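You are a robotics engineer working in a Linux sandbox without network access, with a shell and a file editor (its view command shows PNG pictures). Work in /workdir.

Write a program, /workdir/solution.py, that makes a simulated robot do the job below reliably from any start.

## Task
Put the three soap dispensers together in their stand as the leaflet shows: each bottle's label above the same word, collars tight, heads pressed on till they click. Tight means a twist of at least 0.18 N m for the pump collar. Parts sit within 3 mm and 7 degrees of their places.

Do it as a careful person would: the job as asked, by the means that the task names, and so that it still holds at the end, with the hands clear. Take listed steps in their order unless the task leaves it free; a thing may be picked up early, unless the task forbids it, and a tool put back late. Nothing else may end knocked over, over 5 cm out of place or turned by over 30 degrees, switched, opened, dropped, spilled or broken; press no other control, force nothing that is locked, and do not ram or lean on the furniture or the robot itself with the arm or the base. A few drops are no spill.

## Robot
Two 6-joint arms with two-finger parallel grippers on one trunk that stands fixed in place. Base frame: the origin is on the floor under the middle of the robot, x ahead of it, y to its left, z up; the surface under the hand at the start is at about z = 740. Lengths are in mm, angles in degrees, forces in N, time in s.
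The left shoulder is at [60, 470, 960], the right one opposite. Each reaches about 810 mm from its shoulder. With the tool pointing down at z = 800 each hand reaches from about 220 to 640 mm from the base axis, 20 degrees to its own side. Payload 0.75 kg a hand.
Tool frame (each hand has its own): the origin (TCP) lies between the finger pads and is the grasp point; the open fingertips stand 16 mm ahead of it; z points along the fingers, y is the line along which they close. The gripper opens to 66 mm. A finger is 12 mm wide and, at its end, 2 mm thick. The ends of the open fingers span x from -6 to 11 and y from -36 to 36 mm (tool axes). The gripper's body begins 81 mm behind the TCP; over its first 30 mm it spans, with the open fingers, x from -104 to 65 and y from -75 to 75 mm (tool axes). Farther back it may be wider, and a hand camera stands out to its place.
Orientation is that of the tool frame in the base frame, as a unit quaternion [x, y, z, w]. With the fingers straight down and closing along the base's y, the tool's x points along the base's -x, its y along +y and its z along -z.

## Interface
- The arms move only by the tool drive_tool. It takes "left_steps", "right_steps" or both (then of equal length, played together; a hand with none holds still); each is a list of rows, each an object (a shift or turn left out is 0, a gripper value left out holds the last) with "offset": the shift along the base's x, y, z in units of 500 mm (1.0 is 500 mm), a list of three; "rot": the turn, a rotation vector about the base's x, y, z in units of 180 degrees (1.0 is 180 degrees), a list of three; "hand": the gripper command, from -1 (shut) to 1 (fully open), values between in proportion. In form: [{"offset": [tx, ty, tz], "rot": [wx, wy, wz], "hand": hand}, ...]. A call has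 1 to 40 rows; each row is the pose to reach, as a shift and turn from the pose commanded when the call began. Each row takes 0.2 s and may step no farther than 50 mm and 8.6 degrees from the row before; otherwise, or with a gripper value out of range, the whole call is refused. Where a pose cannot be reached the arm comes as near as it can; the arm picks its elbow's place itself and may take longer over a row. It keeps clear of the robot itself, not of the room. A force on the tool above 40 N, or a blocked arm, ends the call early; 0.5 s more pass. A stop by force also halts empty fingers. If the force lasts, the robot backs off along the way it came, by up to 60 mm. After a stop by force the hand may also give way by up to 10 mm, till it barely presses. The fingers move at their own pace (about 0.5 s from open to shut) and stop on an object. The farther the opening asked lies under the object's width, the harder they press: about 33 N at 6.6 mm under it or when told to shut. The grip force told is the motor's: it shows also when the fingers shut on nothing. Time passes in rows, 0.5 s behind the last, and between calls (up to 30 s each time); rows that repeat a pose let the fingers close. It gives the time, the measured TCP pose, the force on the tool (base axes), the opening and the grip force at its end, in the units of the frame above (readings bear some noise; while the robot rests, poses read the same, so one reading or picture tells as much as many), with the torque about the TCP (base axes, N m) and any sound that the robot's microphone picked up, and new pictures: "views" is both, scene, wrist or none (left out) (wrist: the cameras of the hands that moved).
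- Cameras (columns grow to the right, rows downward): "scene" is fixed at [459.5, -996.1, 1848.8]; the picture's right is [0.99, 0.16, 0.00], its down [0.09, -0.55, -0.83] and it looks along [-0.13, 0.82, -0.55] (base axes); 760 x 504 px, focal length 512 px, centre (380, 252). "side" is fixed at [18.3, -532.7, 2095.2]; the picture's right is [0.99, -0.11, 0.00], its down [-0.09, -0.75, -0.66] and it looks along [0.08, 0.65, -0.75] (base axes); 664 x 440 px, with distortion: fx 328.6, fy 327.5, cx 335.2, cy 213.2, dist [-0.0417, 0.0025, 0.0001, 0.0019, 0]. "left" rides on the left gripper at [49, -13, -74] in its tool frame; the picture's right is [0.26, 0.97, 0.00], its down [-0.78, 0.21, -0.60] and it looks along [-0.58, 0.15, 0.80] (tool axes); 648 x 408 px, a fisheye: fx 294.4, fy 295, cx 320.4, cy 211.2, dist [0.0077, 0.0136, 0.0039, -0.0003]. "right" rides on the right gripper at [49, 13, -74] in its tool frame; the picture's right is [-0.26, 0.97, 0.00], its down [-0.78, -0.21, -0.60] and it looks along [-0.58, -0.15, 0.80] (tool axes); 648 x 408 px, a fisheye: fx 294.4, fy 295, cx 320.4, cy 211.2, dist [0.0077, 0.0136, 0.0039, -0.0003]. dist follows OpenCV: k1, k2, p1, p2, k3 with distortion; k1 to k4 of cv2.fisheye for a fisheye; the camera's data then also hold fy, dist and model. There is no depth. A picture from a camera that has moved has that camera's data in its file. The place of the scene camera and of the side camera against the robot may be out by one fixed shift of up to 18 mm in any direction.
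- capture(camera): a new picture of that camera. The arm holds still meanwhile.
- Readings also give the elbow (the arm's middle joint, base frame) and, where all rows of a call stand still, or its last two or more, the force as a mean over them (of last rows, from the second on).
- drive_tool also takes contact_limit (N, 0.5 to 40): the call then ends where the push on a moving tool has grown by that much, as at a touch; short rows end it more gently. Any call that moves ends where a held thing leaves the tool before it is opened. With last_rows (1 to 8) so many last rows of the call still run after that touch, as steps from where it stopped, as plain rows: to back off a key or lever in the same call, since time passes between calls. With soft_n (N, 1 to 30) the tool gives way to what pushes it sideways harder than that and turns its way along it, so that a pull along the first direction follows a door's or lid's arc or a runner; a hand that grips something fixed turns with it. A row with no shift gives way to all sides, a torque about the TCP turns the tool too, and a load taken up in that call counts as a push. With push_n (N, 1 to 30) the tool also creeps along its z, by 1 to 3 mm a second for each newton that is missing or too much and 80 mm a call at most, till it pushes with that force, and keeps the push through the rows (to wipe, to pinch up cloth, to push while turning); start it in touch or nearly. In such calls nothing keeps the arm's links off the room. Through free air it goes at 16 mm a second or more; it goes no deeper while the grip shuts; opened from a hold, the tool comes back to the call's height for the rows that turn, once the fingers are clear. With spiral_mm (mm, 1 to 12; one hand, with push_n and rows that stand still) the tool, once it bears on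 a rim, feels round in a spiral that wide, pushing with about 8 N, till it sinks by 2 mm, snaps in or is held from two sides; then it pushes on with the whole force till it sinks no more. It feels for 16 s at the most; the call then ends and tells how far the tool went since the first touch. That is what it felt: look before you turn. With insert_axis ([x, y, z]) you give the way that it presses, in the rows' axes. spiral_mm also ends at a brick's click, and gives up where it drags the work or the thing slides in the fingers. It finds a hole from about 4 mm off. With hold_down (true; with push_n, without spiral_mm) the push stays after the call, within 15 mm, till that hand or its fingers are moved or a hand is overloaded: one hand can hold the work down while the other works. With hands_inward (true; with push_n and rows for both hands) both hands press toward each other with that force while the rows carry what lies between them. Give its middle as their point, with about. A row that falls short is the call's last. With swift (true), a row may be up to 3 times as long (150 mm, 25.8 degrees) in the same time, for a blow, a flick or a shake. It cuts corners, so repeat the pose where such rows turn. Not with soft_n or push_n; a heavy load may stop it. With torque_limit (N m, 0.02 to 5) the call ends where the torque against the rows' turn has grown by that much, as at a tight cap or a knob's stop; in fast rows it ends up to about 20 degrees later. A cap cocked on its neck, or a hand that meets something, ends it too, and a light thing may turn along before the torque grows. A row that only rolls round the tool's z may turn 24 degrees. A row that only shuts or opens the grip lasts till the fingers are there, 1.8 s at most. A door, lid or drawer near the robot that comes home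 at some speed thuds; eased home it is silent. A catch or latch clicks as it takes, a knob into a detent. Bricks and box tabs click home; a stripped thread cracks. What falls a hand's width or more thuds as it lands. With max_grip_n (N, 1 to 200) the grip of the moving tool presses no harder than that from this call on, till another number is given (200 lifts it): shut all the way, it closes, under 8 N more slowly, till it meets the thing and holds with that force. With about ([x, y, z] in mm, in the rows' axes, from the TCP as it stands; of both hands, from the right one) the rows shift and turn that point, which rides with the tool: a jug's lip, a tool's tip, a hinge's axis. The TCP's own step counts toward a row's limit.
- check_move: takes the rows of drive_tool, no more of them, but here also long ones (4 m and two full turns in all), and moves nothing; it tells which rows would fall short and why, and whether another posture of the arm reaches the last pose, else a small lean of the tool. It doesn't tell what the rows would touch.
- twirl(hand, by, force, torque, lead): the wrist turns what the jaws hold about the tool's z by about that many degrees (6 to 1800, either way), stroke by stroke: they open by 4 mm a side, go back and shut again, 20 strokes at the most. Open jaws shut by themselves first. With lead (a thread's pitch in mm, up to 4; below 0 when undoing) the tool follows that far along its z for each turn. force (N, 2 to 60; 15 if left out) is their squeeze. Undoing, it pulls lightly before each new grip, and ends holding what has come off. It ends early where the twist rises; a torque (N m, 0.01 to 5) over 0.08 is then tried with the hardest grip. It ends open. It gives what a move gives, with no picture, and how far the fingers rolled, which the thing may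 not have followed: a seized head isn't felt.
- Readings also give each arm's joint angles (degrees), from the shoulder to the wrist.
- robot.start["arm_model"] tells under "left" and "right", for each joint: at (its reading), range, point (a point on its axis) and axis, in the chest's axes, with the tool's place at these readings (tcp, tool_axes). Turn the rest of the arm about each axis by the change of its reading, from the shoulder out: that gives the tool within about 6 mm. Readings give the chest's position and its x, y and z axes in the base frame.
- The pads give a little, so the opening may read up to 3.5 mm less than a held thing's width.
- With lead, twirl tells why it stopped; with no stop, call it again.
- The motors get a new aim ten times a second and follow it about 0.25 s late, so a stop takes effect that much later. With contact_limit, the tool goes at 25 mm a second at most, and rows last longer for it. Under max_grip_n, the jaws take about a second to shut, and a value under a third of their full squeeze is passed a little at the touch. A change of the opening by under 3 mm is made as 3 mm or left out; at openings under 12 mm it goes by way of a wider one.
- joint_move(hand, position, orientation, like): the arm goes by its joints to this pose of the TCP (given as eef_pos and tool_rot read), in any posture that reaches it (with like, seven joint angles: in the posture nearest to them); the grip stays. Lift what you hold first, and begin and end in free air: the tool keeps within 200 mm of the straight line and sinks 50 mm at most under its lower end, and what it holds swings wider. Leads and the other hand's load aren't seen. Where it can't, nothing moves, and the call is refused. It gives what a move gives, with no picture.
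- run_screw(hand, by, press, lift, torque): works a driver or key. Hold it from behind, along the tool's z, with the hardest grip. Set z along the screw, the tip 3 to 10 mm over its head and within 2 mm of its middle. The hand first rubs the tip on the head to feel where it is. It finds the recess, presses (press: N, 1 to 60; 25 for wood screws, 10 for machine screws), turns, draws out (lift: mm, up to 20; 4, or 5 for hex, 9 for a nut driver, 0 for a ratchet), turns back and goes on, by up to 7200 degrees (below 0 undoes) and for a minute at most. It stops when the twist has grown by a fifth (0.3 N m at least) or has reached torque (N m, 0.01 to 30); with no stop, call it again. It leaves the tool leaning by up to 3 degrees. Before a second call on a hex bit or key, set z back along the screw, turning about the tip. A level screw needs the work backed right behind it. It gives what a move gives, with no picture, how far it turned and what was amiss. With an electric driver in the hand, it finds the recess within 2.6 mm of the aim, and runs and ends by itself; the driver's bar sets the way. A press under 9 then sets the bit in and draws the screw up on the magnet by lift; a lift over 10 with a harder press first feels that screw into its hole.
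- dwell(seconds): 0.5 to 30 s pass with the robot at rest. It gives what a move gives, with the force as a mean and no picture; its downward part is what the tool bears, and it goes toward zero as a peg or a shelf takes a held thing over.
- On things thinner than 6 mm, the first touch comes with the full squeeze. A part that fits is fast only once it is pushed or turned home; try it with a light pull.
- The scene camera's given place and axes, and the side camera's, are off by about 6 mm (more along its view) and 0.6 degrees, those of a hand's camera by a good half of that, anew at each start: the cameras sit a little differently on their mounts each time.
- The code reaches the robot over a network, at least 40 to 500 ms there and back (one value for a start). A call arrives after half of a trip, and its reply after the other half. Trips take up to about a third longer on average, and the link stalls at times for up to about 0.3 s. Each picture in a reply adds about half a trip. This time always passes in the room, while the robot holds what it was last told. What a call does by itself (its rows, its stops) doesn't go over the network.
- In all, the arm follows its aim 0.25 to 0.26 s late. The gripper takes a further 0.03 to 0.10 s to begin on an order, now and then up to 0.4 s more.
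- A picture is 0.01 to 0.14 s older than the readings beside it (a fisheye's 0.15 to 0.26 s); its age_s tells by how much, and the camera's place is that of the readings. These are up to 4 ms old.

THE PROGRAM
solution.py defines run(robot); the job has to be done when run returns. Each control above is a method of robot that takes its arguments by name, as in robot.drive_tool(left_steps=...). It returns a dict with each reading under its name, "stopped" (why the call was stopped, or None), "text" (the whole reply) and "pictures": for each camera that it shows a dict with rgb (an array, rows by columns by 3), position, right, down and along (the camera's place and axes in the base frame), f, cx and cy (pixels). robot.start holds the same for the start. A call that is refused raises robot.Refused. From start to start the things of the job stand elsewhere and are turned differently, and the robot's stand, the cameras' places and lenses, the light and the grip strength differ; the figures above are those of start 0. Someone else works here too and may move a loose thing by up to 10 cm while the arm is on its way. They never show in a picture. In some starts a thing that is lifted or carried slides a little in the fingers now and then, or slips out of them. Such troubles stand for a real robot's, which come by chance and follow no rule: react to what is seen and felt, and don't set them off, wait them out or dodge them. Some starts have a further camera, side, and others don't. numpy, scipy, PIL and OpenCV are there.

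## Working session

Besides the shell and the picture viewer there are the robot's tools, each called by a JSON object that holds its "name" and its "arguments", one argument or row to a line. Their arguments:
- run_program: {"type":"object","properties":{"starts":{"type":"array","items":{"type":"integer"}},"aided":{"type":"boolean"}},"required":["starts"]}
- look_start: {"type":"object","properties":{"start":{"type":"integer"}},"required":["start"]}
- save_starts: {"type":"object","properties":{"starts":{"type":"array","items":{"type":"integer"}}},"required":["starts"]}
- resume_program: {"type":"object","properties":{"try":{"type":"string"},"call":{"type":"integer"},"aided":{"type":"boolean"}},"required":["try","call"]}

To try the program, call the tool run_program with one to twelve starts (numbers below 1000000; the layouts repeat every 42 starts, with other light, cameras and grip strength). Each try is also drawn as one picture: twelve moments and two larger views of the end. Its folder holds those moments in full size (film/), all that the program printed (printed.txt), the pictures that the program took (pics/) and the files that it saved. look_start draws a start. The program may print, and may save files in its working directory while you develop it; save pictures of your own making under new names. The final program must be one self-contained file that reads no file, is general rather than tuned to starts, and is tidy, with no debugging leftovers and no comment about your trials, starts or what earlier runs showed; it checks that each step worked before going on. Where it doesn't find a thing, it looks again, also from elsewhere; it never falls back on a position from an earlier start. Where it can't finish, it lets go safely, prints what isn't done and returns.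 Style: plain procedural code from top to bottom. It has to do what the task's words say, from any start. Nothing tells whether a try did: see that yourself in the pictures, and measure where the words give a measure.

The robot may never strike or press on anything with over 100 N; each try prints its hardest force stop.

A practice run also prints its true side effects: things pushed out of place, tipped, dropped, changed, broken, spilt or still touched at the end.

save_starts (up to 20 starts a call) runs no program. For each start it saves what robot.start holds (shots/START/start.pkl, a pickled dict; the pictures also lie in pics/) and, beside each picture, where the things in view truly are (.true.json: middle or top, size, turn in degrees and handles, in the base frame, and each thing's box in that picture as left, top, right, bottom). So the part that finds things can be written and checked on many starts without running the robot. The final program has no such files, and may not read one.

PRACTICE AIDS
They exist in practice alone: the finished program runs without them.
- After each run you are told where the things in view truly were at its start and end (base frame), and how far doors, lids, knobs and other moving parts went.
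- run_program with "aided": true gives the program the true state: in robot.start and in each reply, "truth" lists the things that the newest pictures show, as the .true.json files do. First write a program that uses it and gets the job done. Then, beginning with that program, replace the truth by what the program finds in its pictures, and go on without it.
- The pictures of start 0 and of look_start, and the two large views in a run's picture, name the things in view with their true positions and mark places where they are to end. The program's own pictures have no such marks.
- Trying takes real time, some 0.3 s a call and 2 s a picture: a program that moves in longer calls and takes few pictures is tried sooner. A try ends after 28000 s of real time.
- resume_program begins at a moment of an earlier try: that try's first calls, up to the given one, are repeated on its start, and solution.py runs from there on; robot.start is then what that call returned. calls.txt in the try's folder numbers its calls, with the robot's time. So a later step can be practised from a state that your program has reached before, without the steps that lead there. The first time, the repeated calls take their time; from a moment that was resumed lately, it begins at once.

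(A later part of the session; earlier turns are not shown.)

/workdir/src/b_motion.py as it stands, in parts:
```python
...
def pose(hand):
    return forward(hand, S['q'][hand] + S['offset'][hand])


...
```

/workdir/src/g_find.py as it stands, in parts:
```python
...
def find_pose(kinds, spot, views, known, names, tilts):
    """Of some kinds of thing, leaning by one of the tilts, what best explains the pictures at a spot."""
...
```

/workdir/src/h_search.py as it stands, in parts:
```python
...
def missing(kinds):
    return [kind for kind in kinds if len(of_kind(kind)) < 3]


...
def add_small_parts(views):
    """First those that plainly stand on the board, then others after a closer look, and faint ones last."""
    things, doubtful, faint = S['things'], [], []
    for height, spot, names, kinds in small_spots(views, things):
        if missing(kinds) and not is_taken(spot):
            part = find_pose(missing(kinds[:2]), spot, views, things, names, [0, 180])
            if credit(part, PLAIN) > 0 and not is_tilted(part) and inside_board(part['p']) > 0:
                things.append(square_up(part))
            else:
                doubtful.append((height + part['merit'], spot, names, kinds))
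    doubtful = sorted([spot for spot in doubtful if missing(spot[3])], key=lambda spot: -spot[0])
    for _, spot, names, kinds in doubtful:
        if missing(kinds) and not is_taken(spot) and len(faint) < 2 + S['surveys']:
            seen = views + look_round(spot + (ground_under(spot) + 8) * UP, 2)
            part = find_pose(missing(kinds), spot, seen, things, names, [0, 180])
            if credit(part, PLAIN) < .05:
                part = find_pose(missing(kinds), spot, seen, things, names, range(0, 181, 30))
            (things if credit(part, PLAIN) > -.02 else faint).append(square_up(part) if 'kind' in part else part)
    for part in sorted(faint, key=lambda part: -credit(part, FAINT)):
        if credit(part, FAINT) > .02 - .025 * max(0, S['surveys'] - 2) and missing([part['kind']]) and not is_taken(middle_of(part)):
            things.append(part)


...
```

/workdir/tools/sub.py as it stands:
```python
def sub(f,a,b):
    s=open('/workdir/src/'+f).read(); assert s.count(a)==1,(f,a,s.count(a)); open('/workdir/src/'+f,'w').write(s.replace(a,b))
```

```bash
cd /workdir; cp -r src src_old11; python - <<'E'
exec(open('/workdir/tools/sub.py').read())
sub('h_search.py',"""                part = find_pose(missing(kinds), spot, seen, things, names, range(0, 181, 30))
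""","""                leaning = find_pose(missing(kinds), spot, seen, things, names, range(0, 181, 30))
                part = max(part, leaning, key=lambda pose: pose['merit'])
""")
E
cat src/a_kin.py src/b_motion.py src/c_camera.py
```

```text
import functools
import itertools

import numpy as np
import cv2
from scipy import ndimage
from scipy.spatial.transform import Rotation

cv2.setNumThreads(1)

# ---------------------------------------------------------------- arm geometry

HANDS = ('left', 'right')
SIDE = {'left': -1, 'right': 1}
OTHER = {'left': 'right', 'right': 'left'}
UP = np.array([0., 0., 1.])
DOWN = np.diag([-1., 1., -1.])
JOINT_LOW = np.array([-120, -95, 24, -165, 14, -168.])
JOINT_HIGH = np.array([120, 70.5, 148, 165, 121, 168.])
WRIST_TO_TCP = 199.75
S = {}


class Trouble(Exception):
    pass


def unit(v):
    v = np.asarray(v, float)
    return v / (np.linalg.norm(v, axis=-1, keepdims=True) + 1e-12)


def norm(v):
    return np.linalg.norm(v, axis=-1)


def wrap(angle):
    return (angle + 180) % 360 - 180


def rot_z(angle):
    c, s = np.cos(np.radians(angle)), np.sin(np.radians(angle))
    return np.array([[c, -s, 0], [s, c, 0], [0, 0, 1]])


def rot_y(angle):
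    c, s = np.cos(np.radians(angle)), np.sin(np.radians(angle))
    return np.array([[c, 0, s], [0, 1, 0], [-s, 0, c]])


def rot(vector):
    return cv2.Rodrigues(np.radians(np.asarray(vector, float)))[0]


def rotvec(R):
    return Rotation.from_matrix(R).as_rotvec(degrees=True)


def heading(v):
    return np.degrees(np.arctan2(v[1], v[0]))


def tool_frame(yaw, tilt=0.):
    """Fingers down; the camera looks toward yaw and the fingers lean that way by tilt."""
    return rot_z(yaw) @ rot_y(-tilt) @ DOWN


def shoulder(hand):
    return np.array([60., -470. * SIDE[hand], 960.])


def links(hand, q):
    """Elbow, wrist, TCP and the frames that carry the six joint axes."""
    s = SIDE[hand]
    R1 = rot_z(s * q[0])
    elbow = shoulder(hand) + R1 @ rot_y(q[1]) @ [60., 0., 300.]
    R3 = R1 @ rot_y(q[1] + q[2])
    wrist = elbow + 300 * R3[:, 2]
    R4 = R3 @ rot_z(s * q[3])
    R6 = R4 @ rot_y(q[4]) @ rot_z(s * q[5])
    axes = np.array([s * UP, R1[:, 1], R1[:, 1], s * R3[:, 2], R4[:, 1], s * R6[:, 2]])
    return elbow, wrist, wrist + WRIST_TO_TCP * R6[:, 2], R6, axes


def forward(hand, q):
    return links(hand, q)[2:4]


def jacobian(hand, q, point):
    """Shift of a point on the tool (mm) and turn of the tool (degrees) per degree of each joint."""
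    elbow, wrist, _, _, axes = links(hand, q)
    pivots = np.array([shoulder(hand), shoulder(hand), elbow, wrist, wrist, wrist])
    return np.vstack([np.cross(axes, point - pivots).T * np.pi / 180, axes.T])


def inverse(hand, p, R):
    s = SIDE[hand]
    w = p - WRIST_TO_TCP * R[:, 2] - shoulder(hand)
    upper, crank = np.hypot(60, 300), np.degrees(np.arctan2(60, 300))
    c = (w @ w - upper ** 2 - 300 ** 2) / (600 * upper)
    if abs(c) > 1:
        return None
    bend = np.arccos(c)
    lean = np.degrees(np.arctan2(np.hypot(w[0], w[1]), w[2]) - np.arctan2(300 * np.sin(bend), upper + 300 * c))
    M = (rot_z(heading(w)) @ rot_y(lean + np.degrees(bend))).T @ R
    return np.array([s * heading(w), lean - crank, np.degrees(bend) + crank, s * heading(M[:, 2]),
                     np.degrees(np.arccos(np.clip(M[2, 2], -1, 1))), s * heading([-M[2, 0], M[2, 1]])])



# ---------------------------------------------------------------- moving the arms

# Degrees that each joint gives under one N m.
GIVE = np.array([.18, .18, .16, .55, .55, .55])
TIP = np.array([3., 0., 16.])


def take(reply):
    """Keep a reply's readings and hand pictures."""
    S['reply'] = reply
    S['snaps'] += 'snap' in reply.get('text', '').partition('heard')[2]
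    for hand in HANDS:
        R = Rotation.from_quat(reply[hand + '_tool_rot']).as_matrix()
        q = inverse(hand, np.array(reply[hand + '_eef_pos']), R)
        if q is not None:
            S['q'][hand] = q
        if hand in reply.get('pictures', {}):
            keep_view(hand, reply['pictures'][hand])
    return reply


def pose(hand):
    return forward(hand, S['q'][hand] + S['offset'][hand])


def place_of(hand, point=TIP):
    p, R = pose(hand)
    return p + R @ point


def opening(hand):
    return S['reply'][hand + '_opening']


def joints_for(hand, p, R, point=TIP, margin=0.):
    """Joint readings that bring a point of the tool to p, or None where the arm can't."""
    q = inverse(hand, p - R @ point, R)
    if q is None:
        return None
    q = q - S['offset'][hand]
    return q if np.all((q > JOINT_LOW + margin) & (q < JOINT_HIGH - margin)) else None


def sag_and_friction(hand, q):
    """How far each joint's command has to lead it to bear the arm's weight, and how much more to move it."""
    arm, tool = (np.degrees(jacobian(hand, q, point)[2]) / 500 for point in links(hand, q)[1:3])
    sag = arm * [0, 1.15, .69, 0, 0, 0] + (tool - arm) * [0, 0, .22, 1.36, .53, 0]
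    return sag, np.array([.12, max(.3, .95 * abs(arm[1]) - .1), .38, .1, .14, .15])


def guess_aim(hand):
    """Where the command lies isn't told. At first, and after a move that was cut short, it is taken from the readings."""
    S['aim'][hand] = S['q'][hand] + sag_and_friction(hand, S['q'][hand])[0]
    S['trims'][hand] = 0


def trim_aim(hand, goal):
    """What the tool missed a goal by in free air tells how its command differs from the one reckoned."""
    (p, R), (goal_p, goal_R), (aim_p, aim_R) = (forward(hand, q) for q in (S['q'][hand], goal, S['aim'][hand]))
    S['trims'][hand] = count = min(S['trims'][hand] + 1, 8)
    aim = inverse(hand, aim_p + (p - goal_p) / count, aim_R @ rot(rotvec(goal_R.T @ R) / count))
    S['aim'][hand] = S['aim'][hand] if aim is None else aim


def play(aims, gaps, **options):
    """Send commanded postures as rows, with an opening for each row (None holds it)."""
    for hand, postures in aims.items():
        p0, R0 = forward(hand, S['aim'][hand])
        options[hand + '_steps'] = rows = []
        for q, gap in zip(postures, gaps):
            p, R = forward(hand, q)
            rows.append({'offset': ((p - p0) / 500).tolist(), 'rot': (rotvec(R @ R0.T) / 180).tolist()})
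            if gap is not None:
                rows[-1]['hand'] = float(np.clip(gap / 33 - 1, -1, 1))
    try:
        reply = take(S['robot'].drive_tool(**options))
    except S['robot'].Refused as why:
        for hand in aims:
            guess_aim(hand)
        raise Trouble('a move was refused: %s' % why)
    reply['whole'] = not reply['stopped'] and 'out of reach' not in reply['text']
    for hand, postures in aims.items():
        S['aim'][hand] = postures[-1]
        if not reply['whole']:
            guess_aim(hand)
    return reply


def unhindered(reply):
    if reply['stopped']:
        raise Trouble('a move ended early: %s' % reply['stopped'])


def drive(paths, gap=None, late=False, **options):
    """Play joint paths, leading each joint by its sag and friction. Late: the fingers move only at the end."""
    count = max(len(path) for path in paths.values())
    aims = {}
    for hand, path in paths.items():
        last, aims[hand] = S['q'][hand], []
        sag = sag_and_friction(hand, last)[0]
        strain = S['aim'][hand] - last - sag
        for q in list(path) + [path[-1]] * (count - len(path)):
            sag, friction = sag_and_friction(hand, q)
            step = q - last
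            most = np.minimum(12 * abs(step), 1.2) * (abs(step) > 1e-3)
            strain = strain + np.clip(friction * np.sign(step) - strain, -most, most)
            aims[hand].append(q + sag + strain)
            last = q
    return play(aims, [None if late else gap] * (count - 1) + [gap], **options)


def paced(hand, joints_at, speed):
    """Rows along a way (share 0 to 1) that start and end gently and keep within a row's limits."""
    for count in range(1, 39):
        share = np.arange(count + 1) / count
        share = share - .75 * np.sin(2 * np.pi * share) / (2 * np.pi)
        path = [joints_at(s) for s in share]
        if any(q is None for q in path):
            return None
        frames = [forward(hand, q) for q in path]
        if all(norm(a[0] - b[0]) < speed and norm(rotvec(a[1] @ b[1].T)) < 6.5 for a, b in zip(frames, frames[1:])):
            return path[1:]
    return []


def swing_path(hand, goal, speed):
    """By the joints, but with the fingertips never under the lower end."""
    start = S['q'][hand]
    heights = [forward(hand, q)[0][2] for q in (start, goal)]

    def joints_at(share):
        q = start + share * (goal - start)
        p, R = forward(hand, q)
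        level = inverse(hand, p + UP * max(0, np.interp(share, [0, 1], heights) - p[2]), R)
        return q if level is None else level
    return paced(hand, joints_at, speed)


def swing(goals, speed=34, **options):
    paths = {hand: swing_path(hand, q, speed) for hand, q in goals.items()}
    if not all(paths.values()):
        swing({hand: (S['q'][hand] + q) / 2 for hand, q in goals.items()}, speed)
        return swing(goals, speed, **options)
    return drive({hand: path + path[-1:] for hand, path in paths.items()}, **options)


def line_path(hand, p, R, point, speed):
    p0, R0 = place_of(hand, point), pose(hand)[1]
    turn = rotvec(R @ R0.T)
    return paced(hand, lambda s: joints_for(hand, p0 + s * (p - p0), rot(s * turn) @ R0, point, -6), speed)


def slide(hand, p, R, point=TIP, speed=25, **options):
    """A point of the tool goes straight to p."""
    path = line_path(hand, p, R, point, speed)
    if not path:
        raise Trouble('the %s arm has no straight way there' % hand)
    return drive({hand: path + path[-1:]}, **options)


def settle(hand, p, R, point=TIP, across=.7, along=1.5, tries=5):
    """Small corrections. The shoulder sticks and jumps, so the other joints make them where they can."""
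    for _ in range(tries):
        here, now = place_of(hand, point), pose(hand)[1]
        miss, turn = p - here, rotvec(R @ now.T)
        if norm(miss[:2]) < across and abs(miss[2]) < along and norm(turn) < 1.8:
            return True
        weight = np.array([2 / across, 2 / across, 2 / along, 1, 1, 1])
        J = jacobian(hand, S['q'][hand] + S['offset'][hand], here) * weight[:, None]
        wanted, best = np.r_[miss, turn] * weight, None
        for held, cost in (([], 4.), ([1], 1.), ([1, 2], 0.)):
            free = J.copy()
            free[:, held] = 0
            step = np.linalg.solve(free.T @ free + .05 * np.eye(6), free.T @ wanted)
            cost += norm(free @ step - wanted) ** 2
            if best is None or cost < best[0]:
                best = cost, step
        drive({hand: [S['q'][hand] + np.clip(best[1], -1.5, 1.5)] * 2})
    return norm((p - place_of(hand, point))[:2]) < across


def hold_still(hand, gap=None, firm=1., **options):
    """Take the strain out of the arm, but for a share of what friction holds; then open or shut the fingers."""
    sag, friction = sag_and_friction(hand, S['q'][hand])
    start, rest = S['aim'][hand], S['q'][hand] + sag
    eased = rest + np.clip(start - rest, -firm * friction, firm * friction)
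    strain = abs(eased - start).max()
    postures = [*np.linspace(start, eased, 2 + int(strain / 2))[1:]] + [eased] * (1 + (strain > .3))
    return play({hand: postures}, [None] * (len(postures) - 1) + [gap], **options)


def bear_down(hand, force, point, depth=0., **options):
    """Press a point of the tool straight down: each joint is led by as much as it gives under that force."""
    here, R = place_of(hand, point), pose(hand)[1]
    q = joints_for(hand, here - depth * UP, R, point, -20)
    torque = -force * np.degrees(jacobian(hand, q + S['offset'][hand], here)[2]) / 1000
    sag, friction = sag_and_friction(hand, q)
    goal = q + sag + GIVE * torque + friction * np.clip(torque, -1, 1)
    postures = np.linspace(S['aim'][hand], goal, 2 + int(force / 6))[1:]
    return play({hand: [*postures, goal]}, [None] * (len(postures) + 1), **options)


def roll(hand, angle, step=22, **options):
    """Turn the last joint alone, clockwise as the tool looks."""
    start, count = S['aim'][hand], int(abs(angle) / step) + 1
    postures = np.linspace(start, start + [0, 0, 0, 0, 0, SIDE[hand] * angle], count + 1)[1:]
    return play({hand: postures}, [None] * count, **options)


# ---------------------------------------------------------------- hand cameras and their calibration

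# Corners of a finger (x, depth behind the pad, z in tool axes): at the tip, halfway up, at the knuckle, at the rail.
FINGER = np.array([[[-.83, -.12, 16], [8.45, 1.78, 16], [8.5, 0, 16], [-1, 2, 16]],
                   [[-17.57, 4.59, -30], [17.73, 21.69, -30], [20, 0, -30], [-12, 20, -30]],
                   [[-22, 5, -51], [32.5, 22, -51], [32, 3, -51], [-15, 22, -51]],
                   [[-12, 5, -62], [37, 22, -62], [36, 4, -62], [-12, 24, -62]],
                   [[-10, 5, -81], [28, 40, -81], [28, 5, -81], [-10, 40, -81]]])


def to_pixels(view, rays):
    """Fisheye projection of points in the camera's axes."""
    radius = np.hypot(rays[..., 0], rays[..., 1]) + 1e-9
    angle = np.arctan2(radius, rays[..., 2])
    k, a2 = view['dist'], angle * angle
    scale = angle * (1 + a2 * (k[0] + a2 * (k[1] + a2 * (k[2] + a2 * k[3])))) / radius
    return rays[..., :2] * scale[..., None] * view['focal'] + view['centre']


def to_rays(view, pixels):
    xy = (pixels - view['centre']) / view['focal']
    bent = norm(xy) + 1e-9
    angle, k = bent, view['dist']
    for _ in range(6):
        a2 = angle * angle
        angle = bent / (1 + a2 * (k[0] + a2 * (k[1] + a2 * (k[2] + a2 * k[3]))))
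    return np.concatenate([xy * (np.sin(angle) / bent)[..., None], np.cos(angle)[..., None]], -1)


def project(view, points):
    return to_pixels(view, (points - view['eye']) @ view['axes'])


def aim_view(view):
    """Where the camera truly stood, by the present calibration."""
    hand = view['hand']
    p, R = view['tool'] = forward(hand, view['q'] + S['offset'][hand])
    place, axes = S['mount'][hand]
    view['eye'] = p + R @ (place + S['shift'][hand])
    view['axes'] = R @ rot(S['lean'][hand]) @ axes
    view.pop('clear', None)


def keep_view(hand, picture):
    axes = Rotation.from_matrix(np.array([picture['right'], picture['down'], picture['along']]).T).as_matrix()
    p, R = forward(hand, S['q'][hand])
    if hand not in S['mount']:
        S['mount'][hand] = R.T @ (picture['position'] - p), R.T @ axes
    q = inverse(hand, p, axes @ S['mount'][hand][1].T)
    view = {'hand': hand, 'rgb': np.ascontiguousarray(picture['rgb'], np.uint8), 'gap': opening(hand),
            'q': S['q'][hand] if q is None else q, 'dist': picture['dist'],
            'focal': np.array([picture['f'], picture['fy']]), 'centre': np.array([picture['cx'], picture['cy']])}
    aim_view(view)
    S['view'][hand] = view


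def on_tool(view, points):
    return points @ view['tool'][1].T + view['tool'][0]


def clear_mask(view, margin):
    """1 where neither a finger nor the lens's rim is in the way."""
    hidden = np.zeros(view['rgb'].shape[:2], np.uint8)
    for side in (1, -1):
        corners = (FINGER + [0, view['gap'] / 2, 0]) * [1, side, 1]
        for low, high in zip(corners, corners[1:]):
            rings = np.linspace(low, high, 4)
            for pair in zip(rings, rings[1:]):
                pixels = project(view, on_tool(view, np.vstack(pair))).round().astype(np.int32)
                cv2.fillConvexPoly(hidden, cv2.convexHull(pixels), 1)
    rows, columns = np.indices(hidden.shape)
    hidden[np.hypot(columns - view['centre'][0], rows - view['centre'][1]) > 318] = 1
    return 1 - cv2.dilate(hidden, np.ones((2 * margin + 1, 2 * margin + 1), np.uint8))


def clear_map(view):
    if 'clear' not in view:
        view['clear'] = clear_mask(view, 3)
        view['clear'][[0, 1, 2, -3, -2, -1]] = view['clear'][:, [0, -1]] = 0
    return view['clear']


def pixel_values(image, pixels):
    height, width = image.shape
    return image[np.clip(pixels[..., 1] + .5, 0, height - 1).astype(int),
                 np.clip(pixels[..., 0] + .5, 0, width - 1).astype(int)]


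def is_clear(view, pixels):
    return pixel_values(clear_map(view), pixels) > 0


def sample(image, pixels):
    """The picture between its pixels, at a table of places."""
    pixels = pixels.astype(np.float32)
    return cv2.remap(image, pixels[..., 0], pixels[..., 1], cv2.INTER_LINEAR, borderMode=cv2.BORDER_REPLICATE)


def finger_misses(view, grey, span):
    """How far the fingers' outlines lie from where they are expected, and how the mount changes that."""
    lines = np.linspace(FINGER[0, :2], FINGER[1, :2], 15)[1:13].transpose(1, 0, 2) + [0, view['gap'] / 2, 0]
    points = on_tool(view, np.array([lines, lines * [1, -1, 1]]))
    pixels = project(view, points)
    normal = unit(np.gradient(pixels, axis=2))[..., ::-1] * [1, -1]
    normal *= np.sign(((pixels - pixels[:, ::-1]) * normal).sum((2, 3), keepdims=True))
    points, pixels, normal = points.reshape(-1, 3), pixels.reshape(-1, 2), normal.reshape(-1, 2)
    steps = np.arange(-span, span + .1, .25)
    slope = ndimage.gaussian_filter1d(sample(grey, pixels[:, None] + steps[:, None] * normal[:, None]), 4, order=1)
    changes = [-np.broadcast_to(axis, points.shape) for axis in view['tool'][1].T]
    changes += [np.radians(np.cross(points - view['eye'], axis)) for axis in view['tool'][1].T]
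    effect = np.array([((project(view, points + .1 * change) - pixels) * normal).sum(1) * 10 for change in changes])
    seen = slope.max(1) > 1.5
    return -steps[slope.argmax(1)][seen], effect.T[seen]


def matched_rays(views):
    """Rays to features that two pictures share."""
    sift = cv2.SIFT_create(nfeatures=1200, contrastThreshold=.015, enable_precise_upscale=True)
    rays, marks, found = [], [], []
    for view in views:
        keys, mark = sift.detectAndCompute(cv2.cvtColor(view['rgb'], cv2.COLOR_RGB2GRAY), 255 * clear_mask(view, 7))
        rays.append(to_rays(view, np.array([key.pt for key in keys]).reshape(-1, 2)))
        marks.append(np.sqrt(mark / mark.sum(1, keepdims=True)) if len(keys) > 10 else None)
    for i in range(len(views)):
        for j in range(i):
            if marks[i] is None or marks[j] is None:
                continue
            likeness = marks[i] @ marks[j].T
            own, best = np.arange(len(likeness)), likeness.argmax(1)
            first, mutual = likeness[own, best], likeness.argmax(0)[best] == own
            likeness[own, best] = 0
            good = mutual & (1 - first < .55 * (1 - likeness.max(1)))
            if good.sum() >= 10:
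                found.append((np.full(good.sum(), i), np.full(good.sum(), j), rays[i][good], rays[j][best[good]]))
    return [np.concatenate(column) for column in zip(*found)]


def calibrate(views, matches):
    """Joint offsets and camera mounts that make the shared rays meet."""
    first, second, rays_a, rays_b = matches
    prior = np.tile([1., .6, .6, 3.5, 2.5, 2.5, 3.5, 3.5, 3.5, .4, .4, .4], 2) ** -2.
    own = {hand: [view for view in views if view['hand'] == hand] for hand in HANDS}
    greys = {hand: np.mean([view['rgb'].mean(2, np.float32) for view in own[hand]], 0) for hand in HANDS}
    x = np.zeros(24)
    for width in (30, 20, 15, 10, 6, 4, 3, 2, 1.5, 1.2, 1, 1, .8, .7, .7, .7, None):
        for k, hand in enumerate(HANDS):
            S['offset'][hand], S['shift'][hand], S['lean'][hand] = np.split(x[12 * k:12 * k + 12], [6, 9])
        effect = np.zeros((len(views), 6, 24))
        for view, J in zip(views, effect):
            aim_view(view)
            hand, k = view['hand'], 12 * HANDS.index(view['hand'])
            J[:, k:k + 6] = jacobian(hand, view['q'] + S['offset'][hand], view['eye'])
            J[:3, k + 6:k + 9] = J[3:, k + 9:k + 12] = view['tool'][1]
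        eyes, axes = np.array([v['eye'] for v in views]), np.array([v['axes'] for v in views])
        a, b = np.einsum('nij,nj->ni', axes[first], rays_a), np.einsum('nij,nj->ni', axes[second], rays_b)
        base, normal = eyes[second] - eyes[first], np.cross(a, b)
        scale = 294 / np.sqrt(norm(np.cross(base, a)) ** 2 + norm(np.cross(base, b)) ** 2 + 400)
        miss = (normal * base).sum(1) * scale
        if width is None:
            return np.mean(abs(miss) < 1)
        turn_a, turn_b = np.radians(np.cross(a, np.cross(b, base))), np.radians(np.cross(b, np.cross(base, a)))
        G = (np.einsum('nk,nkm->nm', np.hstack([-normal, turn_a]), effect[first]) +
             np.einsum('nk,nkm->nm', np.hstack([normal, turn_b]), effect[second])) * scale[:, None]
        weight = .25 / (1 + (miss / width) ** 2) ** 2
        H, g = G.T @ (G * weight[:, None]) + np.diag(prior), G.T @ (weight * miss) + prior * x
        for k, hand in enumerate(HANDS if width < 2.5 else ()):
            miss, G = finger_misses(own[hand][0], greys[hand], 5 * width ** 2 + 2)
            weight, mount = 6 / (1 + (miss / width ** 3) ** 2), slice(12 * k + 6, 12 * k + 12)
            H[mount, mount] += G.T @ (G * weight[:, None])
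            g[mount] += G.T @ (weight * miss)
        x = x - np.linalg.solve(H, g)
```

```bash
cd /workdir; cat src/d_shapes.py src/e_room.py; tail -n +20 exp/dev.py
```

```text
# ---------------------------------------------------------------- shapes, and fitting their outlines to pictures

# A shape has rounds (radius, from z, to z) and bores about its z axis, blocks and pockets (middle, half sizes,
# corner radius). Its x axis is the way of the spout, the label or the stand's words.
PITCH = 90
SHAPES = {
    'seal': {'rounds': [(7.7, 0, 6.4), (12.1, 6.4, 9)], 'bores': [(6.3, 0, 9)]},
    'collar': {'rounds': [(17.1, 0, 18)], 'bores': [(6.5, 14.4, 18), (13.3, 0, 14.4)]},
    'spring': {'rounds': [(8.4, 0, 15.5)], 'bores': [(6.9, 0, 15.5)]},
    'head': {'rounds': [(11, 0, 13), (13, 13, 19.2), (11.1, 19.2, 21)], 'bores': [(4.5, 0, 10)],
             'blocks': [((24, 0, 16.1), (12.4, 3.9, 3.1), 1)]},
    'pump': {'rounds': [(2.4, -73.5, -25), (5.5, -25, 0), (11.8, 0, 1.8), (5.9, 1.8, 21), (3.8, 21, 30.5)]},
    'bottle': {'rounds': [(12.3, 88, 107)], 'bores': [(8.8, 60, 107)],
               'blocks': [((0, 0, 44.8), (24.9, 24.9, 44.8), 4)]},
    'stand': {'blocks': [((0, 0, 17), (39.7, 134.8, 17), 1)],
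              'pockets': [((0, k * PITCH, 23), (26.5, 26.5, 11), 0) for k in (-1, 0, 1)]},
    'rack': {'blocks': [((0, 0, 4), (45, 95, 4), 1), ((0, 0, 42), (18, 85, 42), 1)]},
    'board': {'blocks': [((0, 0, -6), (175, 440, 6), 1)]},
}


def skin_points(shape):
    """Points on the outer edges of each piece of a shape."""
    ring = np.array([rot_z(angle)[:, 0] for angle in range(0, 360, 30)])
    pieces = [np.vstack([r * ring + low * UP, r * ring + high * UP]) for r, low, high in shape.get('rounds', ())]
    return pieces + [box_points(*np.transpose([np.subtract(middle, half), np.add(middle, half)]), step=45)
                     for middle, half, _ in shape.get('blocks', ())]


def box_points(*ranges, step=20):
    grid = np.meshgrid(*[np.linspace(low, high, int((high - low) / step) + 2) for low, high in ranges])
    return np.stack(grid, -1).reshape(-1, 3)


def new_thing(kind, p, R, **more):
    pieces = skin_points(SHAPES[kind])
    skin = np.vstack(pieces)
    middle = np.array([0, 0, (skin[:, 2].min() + skin[:, 2].max()) / 2])
    return dict(kind=kind, shape=SHAPES[kind], p=np.array(p, float), R=R, pieces=pieces, skin=skin, middle=middle,
                radius=norm(skin - middle).max(), spacing={'board': 12, 'stand': 5, 'rack': 5, 'bottle': 2.5}.get(kind, 1.5),
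                pivot=10 * UP if kind == 'pump' else middle, **more)


def box_distance(excess):
    return norm(np.maximum(excess, 0)) + np.minimum(excess.max(-1), 0)


def distance(shape, points):
    """Signed distance of points, given in the shape's own axes."""
    radius, z = norm(points[..., :2]), points[..., 2]

    def to_round(r, low, high, extra=0):
        return box_distance(np.stack([radius - r, abs(z - (low + high) / 2) - (high - low) / 2 - extra], -1))
    solid = np.min([to_round(*part) for part in shape.get('rounds', ())] +
                   [box_distance(abs(points - middle) - half + corner) - corner
                    for middle, half, corner in shape.get('blocks', ())], 0)
    for bore in shape.get('bores', ()):
        solid = np.maximum(solid, -to_round(*bore, .6))
    for middle, half, _ in shape.get('pockets', ()):
        solid = np.maximum(solid, -box_distance(abs(points - middle) - half - [0, 0, .6]))
    return solid


def in_thing(thing, points):
    return (points - thing['p']) @ thing['R']


def on_thing(thing, points):
    return np.asarray(points, float) @ thing['R'].T + thing['p']


def outline(shape, eye, spacing):
    """Points and tangents of the edges that face an eye, all in the shape's own axes."""
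    points, tangents = [], []

    def add_line(a, b):
        count = int(norm(b - a) / spacing + .6)
        points.append(a + np.outer((np.arange(count) + .5) / max(count, 1), b - a))
        tangents.append(np.tile(unit(b - a), (count, 1)))
    rounds, bores = shape.get('rounds', []), shape.get('bores', [])
    for r, low, high in rounds + bores:
        angle = np.linspace(0, 2 * np.pi, int(2 * np.pi * r / spacing) + 4, endpoint=False)
        ring = np.stack([np.cos(angle), np.sin(angle), 0 * angle], 1)
        for z, out in ((low, -1), (high, 1)):
            rim = r * ring + z * UP
            if (r, low, high) in rounds:
                edge = distance(shape, rim + .8 * (ring + out * UP)) > .9
            else:
                edge = (distance(shape, rim + .5 * (ring + out * UP)) > -.2) & (abs(distance(shape, rim)) < .2)
            points.append(rim[edge])
            tangents.append(np.cross(UP, ring)[edge])
        if (r, low, high) in rounds and norm(eye[:2]) > r:
            for side in (1, -1):
                foot = rot_z(heading(eye) + side * np.degrees(np.arccos(r / norm(eye[:2]))))[:, 0] * r
                add_line(foot + low * UP, foot + high * UP)
    for middle, half, corner in shape.get('blocks', []) + shape.get('pockets', []):
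        for along, u, v in (np.roll(np.eye(3), k, 0) for k in range(3)):
            for a, b in ((u, v), (u, -v), (-u, v), (-u, -v)):
                core = middle + (a + b) * (np.array(half) - corner)
                facing = [(eye - core) @ face > corner for face in (a, b)]
                normal = unit(a + b)
                if facing[0] != facing[1]:
                    normal = unit(np.cross(along, eye - core))
                    normal *= np.sign(normal @ (a + b))
                if corner < 2 and (corner or (a + b)[2] > 0) or facing[0] != facing[1] and corner:
                    reach = along * (np.array(half) - corner)
                    add_line(core + corner * normal - reach, core + corner * normal + reach)
    points, tangents = np.vstack(points), np.vstack(tangents)
    toward = unit(eye - points)[:, None] * np.r_[0, .7:20:1.3, np.geomspace(21, 120, 14)][:, None]
    seen = distance(shape, points[:, None] + toward).min(1) > -.25
    return points[seen], tangents[seen]


def seen_outline(thing, view, covers=()):
    """A thing's edges in a picture: points, pixels and the edges' directions there (as doubled angles)."""
    eye = in_thing(thing, view['eye'])
    points, tangents = outline(thing['shape'], eye, thing['spacing'] * max(1, norm(eye) / 200))
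    points, tangents = on_thing(thing, points), tangents @ thing['R'].T
    pixels = project(view, points)
    way = unit(project(view, points + .1 * tangents) - pixels)
    seen = is_clear(view, pixels)
    line = np.linspace(middle_of(thing), view['eye'], 30)
    beside_board = thing['kind'] != 'board' and inside_board(line[0]) < 0
    for cover in [*covers, S['board']] if beside_board else covers:
        if distance(cover['shape'], in_thing(cover, line)).min() < thing['radius'] + 8 and len(points):
            sight = np.linspace(points + 2 * unit(view['eye'] - points), view['eye'], 50)
            seen &= distance(cover['shape'], in_thing(cover, sight)).min(0) > 1.5
    doubled = np.stack([way[:, 1] ** 2 - way[:, 0] ** 2, -2 * way[:, 0] * way[:, 1]], 1)
    return points[seen], pixels[seen], doubled[seen]


def edge_strength(view, pixels, doubled, blur):
    """0 to 1: how plainly the picture has an edge of the right direction at each pixel."""
    size, flat = view['rgb'].shape[1::-1], pixels.reshape(-1, 2)
    low = np.clip(flat.min(0) - 3 * blur - 3, 0, np.subtract(size, 8)).astype(int)
    high = np.clip(flat.max(0) + 3 * blur + 4, low + 8, size).astype(int)
    patch = cv2.GaussianBlur(view['rgb'][low[1]:high[1], low[0]:high[0]].astype(np.float32), (0, 0), blur)
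    gx, gy = cv2.Sobel(patch, -1, 1, 0, scale=1 / 8), cv2.Sobel(patch, -1, 0, 1, scale=1 / 8)
    gain = (blur ** 2 + .6) / (cv2.blur(patch.mean(2), (15, 15)) + 30) ** 2
    field = np.dstack([(gx * gx - gy * gy).sum(2) * gain, 2 * (gx * gy).sum(2) * gain]).astype(np.float32)
    strength = np.sqrt(np.maximum((sample(field, pixels - low) * doubled).sum(-1), 0))
    return strength / (strength + .08)


def fit(thing, views, spread, covers=(), rounds=7, axes=np.eye(3)):
    """Shift and turn a thing till its outline lies on the pictures' edges.

    The spread (mm and degrees, along and about the axes) is how far it may be off. Returns a copy with the mean strength of those edges as its score."""
    thing, spread = dict(thing), np.array(spread, float)
    random, cover, moved = np.random.default_rng(0), np.diag(spread ** 2), np.zeros(6)
    for step in range(rounds + 1):
        if step in (0, 2, 4):
            edges = [(view, *seen_outline(thing, view, covers)) for view in views]
            edges = [(view, in_thing(thing, points), doubled) for view, points, _, doubled in edges if len(points) > 5]
        if not edges:
            return dict(thing, score=0., count=0)
        tries = random.multivariate_normal(np.zeros(6), cover, 1 if step == rounds else 240 if step else 700)
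        tries[0] = 0
        total, count = 0, 0
        pivot = on_thing(thing, thing['pivot'])
        for view, local, doubled in edges:
            points = on_thing(thing, local)
            pixels = project(view, points)
            changes = [np.broadcast_to(axis, points.shape) for axis in axes.T]
            changes += [np.radians(np.cross(axis, points - pivot)) for axis in axes.T]
            effect = np.array([project(view, points + change) - pixels for change in changes])
            shifts = (tries @ effect.reshape(6, -1)).reshape(len(tries), -1, 2)
            blur = np.clip(.3 * shifts.std(0).mean(), .7, 3.5)
            total = total + edge_strength(view, pixels + shifts, doubled, blur).sum(1)
            count += len(points)
        if step == rounds:
            # The faces of a collar that lies on its side mirror the wood, which weakens their edges.
            mirrors = thing['kind'] == 'collar' and abs(thing['R'][2, 2]) < .5
            return dict(thing, score=float(total[0] / count) + .13 * mirrors, count=count)
        merit = total / count - .004 * (((moved + tries) / (spread + 1e-6)) ** 2).sum(1)
        best = tries[np.argsort(-merit)[:14]]
        change = best[:4].mean(0) if step else best[0]
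        cover = .8 * (best - change).T @ (best - change) / len(best) + .1 * cover
        moved += change
        turn = rot(axes @ change[3:])
        thing['R'], thing['p'] = turn @ thing['R'], pivot + axes @ change[:3] + turn @ (thing['p'] - pivot)


# ---------------------------------------------------------------- keeping clear of the room

FINGER_POINTS = np.vstack([np.linspace(low, high, count, endpoint=False).reshape(-1, 3)
                           for low, high, count in zip(FINGER, FINGER[1:], (7, 2, 1, 2))])
# The fingers' rail, the box on one side of it and the camera on the other.
PALM_POINTS = np.vstack([box_points((-28, 20), (-75, 75), (-100, -76), step=31),
                         box_points((0, 50), (-25, 25), (-35, 0), step=36) @ rot_y(25).T + [-105, 0, -92],
                         box_points((42, 67), (-24, 24), (-92, -69), step=30)])
ARM_RADIUS = 42
# The front and the top of the robot's own base.
BASE_CORNER = np.array([185, 842])
BOARD_THICKNESS = 12
WRIST_REACH = 598


def middle_of(thing):
    return on_thing(thing, thing['middle'])


def is_among(thing, things):
    return any(thing is other for other in things)


def of_kind(kind, things=None):
    return [thing for thing in (S['things'] if things is None else things) if thing['kind'] == kind]


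def standing_things(skip=()):
    return [thing for thing in S['things'] if not is_among(thing, [*skip, *S['held'].values()])]


def inside_board(points):
    """How far points lie inside the board's edges, seen from above."""
    return (SHAPES['board']['blocks'][0][1] - abs(in_thing(S['board'], points)))[..., :2].min(-1)


def ground_under(points, margin=0):
    return S['board']['p'][2] - BOARD_THICKNESS * (inside_board(points) < -margin)


def over_stand(points):
    """How high the stand is under each point: at its top, at the floor of a pocket, or not at all."""
    height = np.zeros(np.shape(points)[:-1])
    for stand in of_kind('stand'):
        x, y = abs(in_thing(stand, points).T[:2])
        height += (x < 37) * (y < 132) * np.where((x < 30) & (abs((y + PITCH / 2) % PITCH - PITCH / 2) < 30), 12, 34)
    return height


def over_ground(points):
    """Heights over the board or the table, with a slope for the step between them."""
    return points[:, 2] - S['board']['p'][2] - np.clip(2 * inside_board(points) + 2, -BOARD_THICKNESS, 0)


def from_leaflets(points):
    return (points - S['leaflets'][0]) @ S['leaflets'][1]


def from_things(points, things, radius=0.):
    """The least distance between some balls and the things or the leaflets, up to 30 mm."""
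    radius = np.broadcast_to(radius, len(points))
    least = min(30, (from_leaflets(points) - radius).min())
    for thing in things:
        near = norm(points - middle_of(thing)) - radius < thing['radius'] + least
        if near.any():
            least = min(least, (distance(thing['shape'], in_thing(thing, points[near])) - radius[near]).min())
    return least


def hand_points(gap):
    finger = FINGER_POINTS + [0, gap / 2, 0]
    return np.vstack([finger, finger * [1, -1, 1], PALM_POINTS])


def arm_balls(hand, q, gap):
    """Middles and radii of balls that stand for the hand and the forearm."""
    elbow, wrist, p, R, _ = links(hand, q + S['offset'][hand])
    points = hand_points(gap) @ R.T + p
    balls = np.vstack([np.linspace(p - 135 * R[:, 2], wrist, 3), np.linspace(wrist, elbow, 6)[1:]])
    return np.vstack([points, balls]), np.r_[np.zeros(len(points)), np.full(len(balls), ARM_RADIUS)]


def clearance(hand, q, gap, things):
    """How far the arm stays above the ground, and from all else."""
    points, radius = arm_balls(hand, q, gap)
    from_base = (box_distance(points[:, ::2] - BASE_CORNER) - radius).min()
    return (over_ground(points) - radius).min(), min(from_base, from_things(points, things, radius))


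def lifted(hand, q, level):
    """The same way of the tool with all that it carries above a level, drawn in from the leaflets and full stretch."""
    p, R = forward(hand, q + S['offset'][hand])
    points, load = hand_points(opening(hand)), S['held'][hand]
    if load is not None:
        points = np.vstack([points, on_thing(load['hold'], load['skin'])])
    points = points @ R.T + p
    rise = max(0, level - points[:, 2].min())
    p = p + rise * UP
    away = S['leaflets'][1] * [1, 1, 0]
    p = p + away / norm(away) ** 2 * np.clip(25 - from_leaflets(points + rise * UP).min(), 0, rise / 2)
    wrist = p - WRIST_TO_TCP * R[:, 2] - shoulder(hand)
    reach = max(WRIST_REACH, norm(wrist - rise * UP))
    p = p - unit(wrist * [1, 1, 0]) * max(0, norm(wrist[:2]) - np.sqrt(reach ** 2 - wrist[2] ** 2))
    higher = inverse(hand, p, R)
    return q if higher is None or rise == 0 else np.clip(higher - S['offset'][hand], JOINT_LOW, JOINT_HIGH)


def safe_level():
    tops = [on_thing(thing, thing['skin'])[:, 2].max() for thing in standing_things()]
    return max(tops + [S['board']['p'][2] + 118]) + 22


def follow(hand, corners, **options):
    """Along a row of close postures, at an even pace with a gentle start and end."""
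    corners, load = np.array([S['q'][hand], *corners]), S['held'][hand]
    speed = 14 if load is not None and load['kind'] == 'rack' else 33
    frames = [forward(hand, q) for q in corners]
    steps = [max(norm(a[0] - b[0]) / speed, norm(rotvec(a[1] @ b[1].T)) / 6.5, abs(turn).max() / 11, 1e-6)
             for a, b, turn in zip(frames, frames[1:], np.diff(corners, axis=0))]
    along = np.r_[0, np.cumsum(steps)]
    for count in range(1, 400):
        pace = np.minimum(1, np.minimum(.4 * np.arange(1, count + 1), .2 * np.arange(count, 0, -1)))
        if pace.sum() >= along[-1]:
            break
    marks = np.cumsum(pace) / pace.sum() * along[-1]
    path = list(np.transpose([np.interp(marks, along, column) for column in corners.T])) + [corners[-1]]
    while len(path) > 40 and drive({hand: path[:30]})['whole']:
        path = path[29:]
    if len(path) <= 40 and drive({hand: path}, **options)['whole']:
        trim_aim(hand, corners[-1])
    unhindered(S['reply'])
    if norm(forward(hand, S['q'][hand])[0] - frames[-1][0]) > 25:
        raise Trouble('the %s arm did not get to its goal' % hand)


def rising(hand, q, level):
    low = forward(hand, q)[0][2] - 110
    return [lifted(hand, q, height) for height in np.linspace(min(low, level), level, 16)]


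def rise(hand, **options):
    follow(hand, rising(hand, S['q'][hand], safe_level()), **options)


def cross(hand, goal, **options):
    """Up over everything, across, and down to a posture."""
    start, level = S['q'][hand], safe_level()
    across = [lifted(hand, q, level) for q in np.linspace(start, goal, 24)]
    follow(hand, rising(hand, start, level) + across + rising(hand, goal, level)[::-1] + [goal], **options)


def parking(hand):
    return joints_for(hand, np.array([270, -470. * SIDE[hand], 990]), tool_frame(-10 * SIDE[hand]))


def is_parked(hand):
    return abs(parking(hand) - S['q'][hand]).max() < 5


def park(hand):
    if not is_parked(hand):
        cross(hand, parking(hand))


def travel(hand, goal, **options):
    if goal is None:
        raise Trouble('the %s arm does not reach there' % hand)
    park(OTHER[hand])
    cross(hand, goal, **options)
traced('find_pose',lambda r,kinds,spot,views,known,names,tilts:(log('pose',spot[:2],kinds,len(tilts),say(r),'merit %.2f score %.2f'%(r['merit'],r.get('score',0))),S['robot'].note('pose',(kinds,spot,names,tilts,bare(r),[bare(t) for t in known]))))
traced('look_round',lambda r,p,*a,**k:log('looked',p,[(v['hand'],int(norm(v['eye']-p))) for v in r]))
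traced('play',lambda r,aims,gaps,**k:extra(r) and log('  !',extra(r)))
traced('search',lambda r,v:(log('searched',len(S['things']),'cpu %.0f'%_tm.process_time()),scene('scene')))
traced('find_leaflets',lambda r,*a:(scene('cal'),log('room cpu %.0f'%_tm.process_time())))
```

```bash
cd /workdir; cat src/f_plan.py; ls runs | tail -30
```

```text
# ---------------------------------------------------------------- choosing how to hold a thing and where to put it

# Width between the pads, height of the pads' contact on the thing, the fingertips' lead over that contact, squeeze.
GRIPS = {'bottle': (49.8, 76, 9, 200), 'seal': (24.2, 7.7, 3.2, 14), 'pump': (11.8, 12, 6, 200),
         'collar': (34.2, 11.5, 6.5, 200), 'spring': (16.8, 10.5, 5, 12), 'head': (26, 16, 6, 200),
         'rack': (36, 71, 9, 200)}
GRIP_YAWS = {'bottle': (0, 90, 180, -90), 'rack': (90, -90),
             'head': [side + yaw for yaw in (0, 20, -20, 38, -38, 50, -50) for side in (0, 180)]}
# A head that lies on its side is taken from the spout's tip to the back of its cap.
LENGTHWISE_YAWS = (90, -90, 78, -78, 102, -102)
LENGTHWISE = {'contact': np.array([11.7, 0, 16]), 'width': 49.4, 'gap': 63, 'rough': False}
SPINS = range(-180, 180, 15)
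TILTS = (0, 12, -12, 24, -24, 35, -35, 45, -45, 55)
STEEP_TILTS = (-55, 68, -68, 80, -80, 90, -90, 105, -105, 120, -120, 135, -135, 150, -150, 180)
# Let go at this lean, a thing still rights itself.
RIGHTING = {'bottle': 10, 'seal': 38, 'collar': 34, 'spring': 24, 'head': 20}


def contact_on_tool(thing):
    return np.array([2.5, 0, 16 - GRIPS[thing['kind']][2]])


def tilt_of(R):
    return np.degrees(np.arccos(np.clip(R[2, 2], -1, 1)))


def is_tilted(thing):
    return bool(tilt_of(thing['R']) > 8)


def is_askew(thing):
    """Whether it is not taken standing, by a planned grip."""
    return is_tilted(thing) or thing['rough']


def nearer_hand(point):
    return min(HANDS, key=lambda hand: norm(point - shoulder(hand)))


def raised(thing, p, R):
    """How much higher than at p the pads have to touch a thing for the fingers to clear the ground."""
    points = (hand_points(thing['gap']) - contact_on_tool(thing)) @ R.T + p
    return max(0, 2 - over_ground(points).min())


def approach(thing, R):
    return -R[:, 2] if is_askew(thing) else UP


def pose_cost(hand, p, R, point, gap, things, away, limit=np.inf):
    """How awkward it is to reach a pose of the tool from that far away; infinite where it can't be done."""
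    postures = []
    for place in (p, p + away):
        postures.append(joints_for(hand, place, R, point, 2))
        if postures[-1] is None:
            return np.inf
    low, high = postures
    tight = np.minimum(postures - JOINT_LOW, JOINT_HIGH - postures).min(0)
    cost = np.maximum(0, 14 - tight).sum() + max(0, 60 - low[2]) + abs(low[[3, 5]]).sum() / 40
    cost += sum(25 for other, place, axes in S['failed'] if other == hand and norm(place - p) < 110
                and np.trace(axes.T @ R) > 2.85)
    least = 12
    for q, width in ((low, gap), ((low + high) / 2, gap), (high, 66)):
        if cost + 3 * (12 - least) > limit:
            return np.inf
        above, beside = clearance(hand, q, width, things)
        least = min(least, beside)
        if above < 1.5 or least < 2:
            return np.inf
    return cost + 3 * (12 - least)


def cheapest(hand, thing, options, things, lift, limit):
    """The best of some options (cost, place of the pads' contact, tool axes) under a limit, or None."""
    best = None
    for cost, p, R in sorted(options, key=lambda option: option[0]):
        if cost >= limit:
            break
        rise_by = raised(thing, p, R)
        if rise_by < max(6.5 * is_askew(thing), 1.2 * GRIPS[thing['kind']][2]):
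            cost += 6 * rise_by + (0 if is_askew(thing) else 25 * max(0, rise_by - 1.5))
            away = lift * UP if lift else 45 * approach(thing, R)
            cost += pose_cost(hand, p + rise_by * UP, R, contact_on_tool(thing), thing['gap'], things, away,
                              limit - cost)
            if cost < limit:
                limit, best = cost, (cost, p, R)
    return best


def apart_from(point, things):
    """The things, but for those of a dispenser that stands at this point."""
    stacked = [part for stack in S['stacks'] for part in stack if norm((stack[0]['p'] - point)[:2]) < 30]
    return [thing for thing in things if not is_among(thing, stacked)]


def planned_grips(thing):
    """The extra cost, the pinch and the tool's axes in the thing's of each grip. A round thing takes any of several."""
    kind, (width, height) = thing['kind'], GRIPS[thing['kind']][:2]
    across = {'contact': height * UP, 'width': width, 'gap': min(66, width + 14), 'rough': False}
    for tilt in TILTS + STEEP_TILTS * is_tilted(thing):
        for yaws in [[yaw] for yaw in GRIP_YAWS[kind]] if kind in GRIP_YAWS else [SPINS]:
            # A finger hides a pump from a camera that looks straight down, and a spout is in the way of a slanting grip.
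            slant = abs((yaws[0] + 90) % 180 - 90) * (kind == 'head')
            if slant < 30 or not is_tilted(thing):
                yield 40 * (kind == 'pump' and tilt < -15) + max(0, slant - 30), across, [tool_frame(yaw, tilt) for yaw in yaws]
        for yaw in LENGTHWISE_YAWS if kind == 'head' and is_tilted(thing) else ():
            yield 0, LENGTHWISE, [tool_frame(yaw, tilt)]


def rough_grips(thing):
    """Grips from any side, with the width that the pads would meet. Square ones that can't miss cost least."""
    sweep, levels = box_points((-8, 8), (-40, 40), (-9, 9), step=2.1), (thing['middle'][2], GRIPS[thing['kind']][1])
    for tilt, lean, yaw, level in itertools.product(TILTS, (0, 15, -15), SPINS, levels):
        p, R = on_thing(thing, level * UP), tool_frame(yaw, tilt) @ rot([lean, 0, 0])
        if all(joints_for(hand, p, R) is None for hand in HANDS):
            continue
        for _ in range(2):
            near = sweep[distance(thing['shape'], in_thing(thing, p + sweep @ R.T)) < .5]
            met = near[(abs(near[:, 0]) < 3) & (near[:, 2] < 4), 1]
            if len(met) < 10:
                break
            span, p = np.ptp(near[:, 1]), p + R[:, 1] * (near[:, 1].min() + near[:, 1].max()) / 2
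            p = p + raised(dict(thing, gap=span + 11), p, R) * UP
        else:
            skew, aside = tilt_of(thing['R'].T @ R[:, [2, 0, 1]]) % 90, norm(np.cross(p - on_thing(thing, level * UP), R[:, 1]))
            pinch = {'contact': in_thing(thing, p), 'width': np.ptp(met), 'gap': min(66, span + 11), 'rough': True}
            if aside < 9:
                yield 2 * min(skew, 90 - skew) + 7 * (span - np.ptp(met)) + aside ** 2 + span / 2, pinch, [thing['R'].T @ R]


def plan_transfer(thing, grips, places, others, beside, lift, limit=np.inf):
    """The cheapest hand, grip and goal for moving a thing. For a grip, places() gives the options at the goal."""
    drawn_out = 85 if thing['kind'] == 'pump' and not is_tilted(thing) else 0
    others, best = apart_from(thing['p'], others), {'cost': limit}
    for (extra, pinch, tools), hand in itertools.product(grips(thing), HANDS):
        held = dict(thing, **pinch)
        options = [(extra + tilt_of(-thing['R'] @ R) / 2, on_thing(held, held['contact']), thing['R'] @ R) for R in tools]
        start = cheapest(hand, held, options, others, drawn_out, best['cost'])
        if start:
            options = [(start[0] + cost + tilt_of(-R), p, R) for cost, p, R in places(held, tools[0])]
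            end = cheapest(hand, held, options, beside, lift, best['cost'])
            if end:
                grip = thing['R'].T @ start[2]
                R = end[2] @ grip.T
                best = {'cost': end[0], 'hand': hand, 'grip': grip, 'pinch': pinch, 'p': end[1] - R @ held['contact'], 'R': R}
    return best if 'hand' in best else {'cost': np.inf}


def room_round(spots, things):
    return np.min([distance(thing['shape'], in_thing(thing, spots + 3 * UP)) for thing in things], 0)


def free_spots(thing, others, ghosts):
    """Level spots with room round them that are handy for one arm or for both, and how awkward each is."""
    spots = box_points((200, 620), (-560, 640), (0, 0), step=14)[::2]
    spots[:, 2] = ground_under(spots)
    width = {'bottle': 35, 'head': 30}.get(thing['kind'], thing['radius'])
    width = max(width, thing['radius']) if is_tilted(thing) else width
    rim = (width + 12) * np.array([rot_z(angle)[:, 0] for angle in range(0, 360, 45)])
    level = (inside_board(spots) > width + 8) | (inside_board(spots) < -width - 20)
    level &= over_table(spots[:, None] + rim).all(1) & (from_leaflets(spots) > 90)
    room = room_round(spots, others + ghosts) - width
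    tall = room_round(spots, [other for other in others + ghosts[-1:] if other['kind'] in ('bottle', 'stand', 'rack')])
    crowding = np.maximum(0, 40 - room) + np.maximum(0, 75 - tall) + 15 * (inside_board(spots) < 0)
    crowding[~level | (room < 22)] = np.inf
    reach = np.array([norm((spots - shoulder(hand))[:, :2]) for hand in HANDS])
    awkward = (np.maximum(0, reach - 500) + np.maximum(0, 340 - reach)) / 4
    chosen = []
    for cost in [*awkward, awkward.sum(0)] * 2:
        cost = cost + crowding + norm((spots - thing['p'])[:, :2]) / 80
        for _, spot in chosen:
            cost[norm(spots - spot) < 55] = np.inf
        if cost.min() < np.inf:
            chosen.append((crowding[cost.argmin()] + awkward.min(0)[cost.argmin()], spots[cost.argmin()]))
    return chosen


def contact_at_rest(held, R):
    """Where the pads touch a thing that rests, turned so, with its middle over the origin."""
    return R @ (held['contact'] - held['middle']) * [1, 1, 0] + ((held['contact'] - held['skin']) @ R[2]).max() * UP


def plan_relay(thing, others, onward=None, ghosts=()):
    """A transfer to a free spot, from which the onward plan costs little. The thing ends upright if that can be."""
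    kind, spots = thing['kind'], free_spots(thing, others, list(ghosts))

    @functools.cache
    def upright_rests():
        rests = []
        for (cost, spot), yaws in itertools.product(spots, [[yaw] for yaw in SPINS[::2]] if kind in GRIP_YAWS else [SPINS]):
            ahead = onward(dict(thing, p=spot, R=rot_z(yaws[0])), others)['cost'] if onward else 0
            rests += [(cost + 2 * ahead, spot, yaw) for yaw in yaws if ahead < np.inf]
        return rests

    def standing(held, grip):
        for lean in np.linspace(-1, 1, 5) * RIGHTING[kind] if is_tilted(thing) else [0]:
            R = rot(lean * grip[:, 1])
            if tilt_of(-R @ grip) < 95:
                contact = contact_at_rest(held, R)
                yield from ((cost + 1.5 * abs(lean), spot + rot_z(yaw) @ contact, rot_z(yaw) @ R @ grip)
                            for cost, spot, yaw in upright_rests())

    def lying(held, grip):
        for (cost, spot), lean, turn in itertools.product(spots, (85, -85, 70, -70, 100, -100), (0, 20, -20)):
            R = rot(lean * grip[:, 1])
            contact, yaw = contact_at_rest(held, R), heading(shoulder(nearer_hand(spot)) - spot) - heading(R[:, 2]) + turn
            cost += abs(turn) + abs(abs(lean) - 85) + 3 * contact[2] + 40 * abs(R[2, 0]) * (kind == 'head')
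            yield cost, spot + rot_z(yaw) @ contact, rot_z(yaw) @ R @ grip
    plan = plan_transfer(thing, planned_grips, standing, others, others, 45) if kind in RIGHTING else {'cost': np.inf}
    if plan['cost'] == np.inf and is_tilted(thing):
        plan = plan_transfer(thing, planned_grips, lying, others, others, 45)
    return plan


def plan_retrieval(thing, others):
    """For a small part that no planned grip reaches: any grip, to lay it in the open as it lay, its top toward a shoulder."""
    if thing['kind'] in ('bottle', 'pump'):
        return {'cost': np.inf}
    spots = free_spots(thing, others, [])

    def as_it_lay(held, grip):
        for (cost, spot), yaw in itertools.product(spots, SPINS):
            R = rot_z(yaw) @ thing['R']
            toward = unit((shoulder(nearer_hand(spot)) - spot) * [1, 1, 0]) @ R[:, 2]
            yield cost + 30 * (1 - toward), spot + contact_at_rest(held, R), R @ grip
    return plan_transfer(thing, rough_grips, as_it_lay, others, others, 45)
023_start1226
023_start1227
023_start1229
023_start1235
023_start1247
023_start1249
024_start1268
024_start1269
024_start1277
024_start1278
024_start1281
024_start1284
024_start1291
024_start1295
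024_start1296
024_start1297
024_start1298
024_start1301
025_start1308
025_start1314
025_start1316
025_start1317
025_start1322
025_start1324
025_start1327
025_start1328
025_start1329
025_start1332
025_start1335
025_start1339
```

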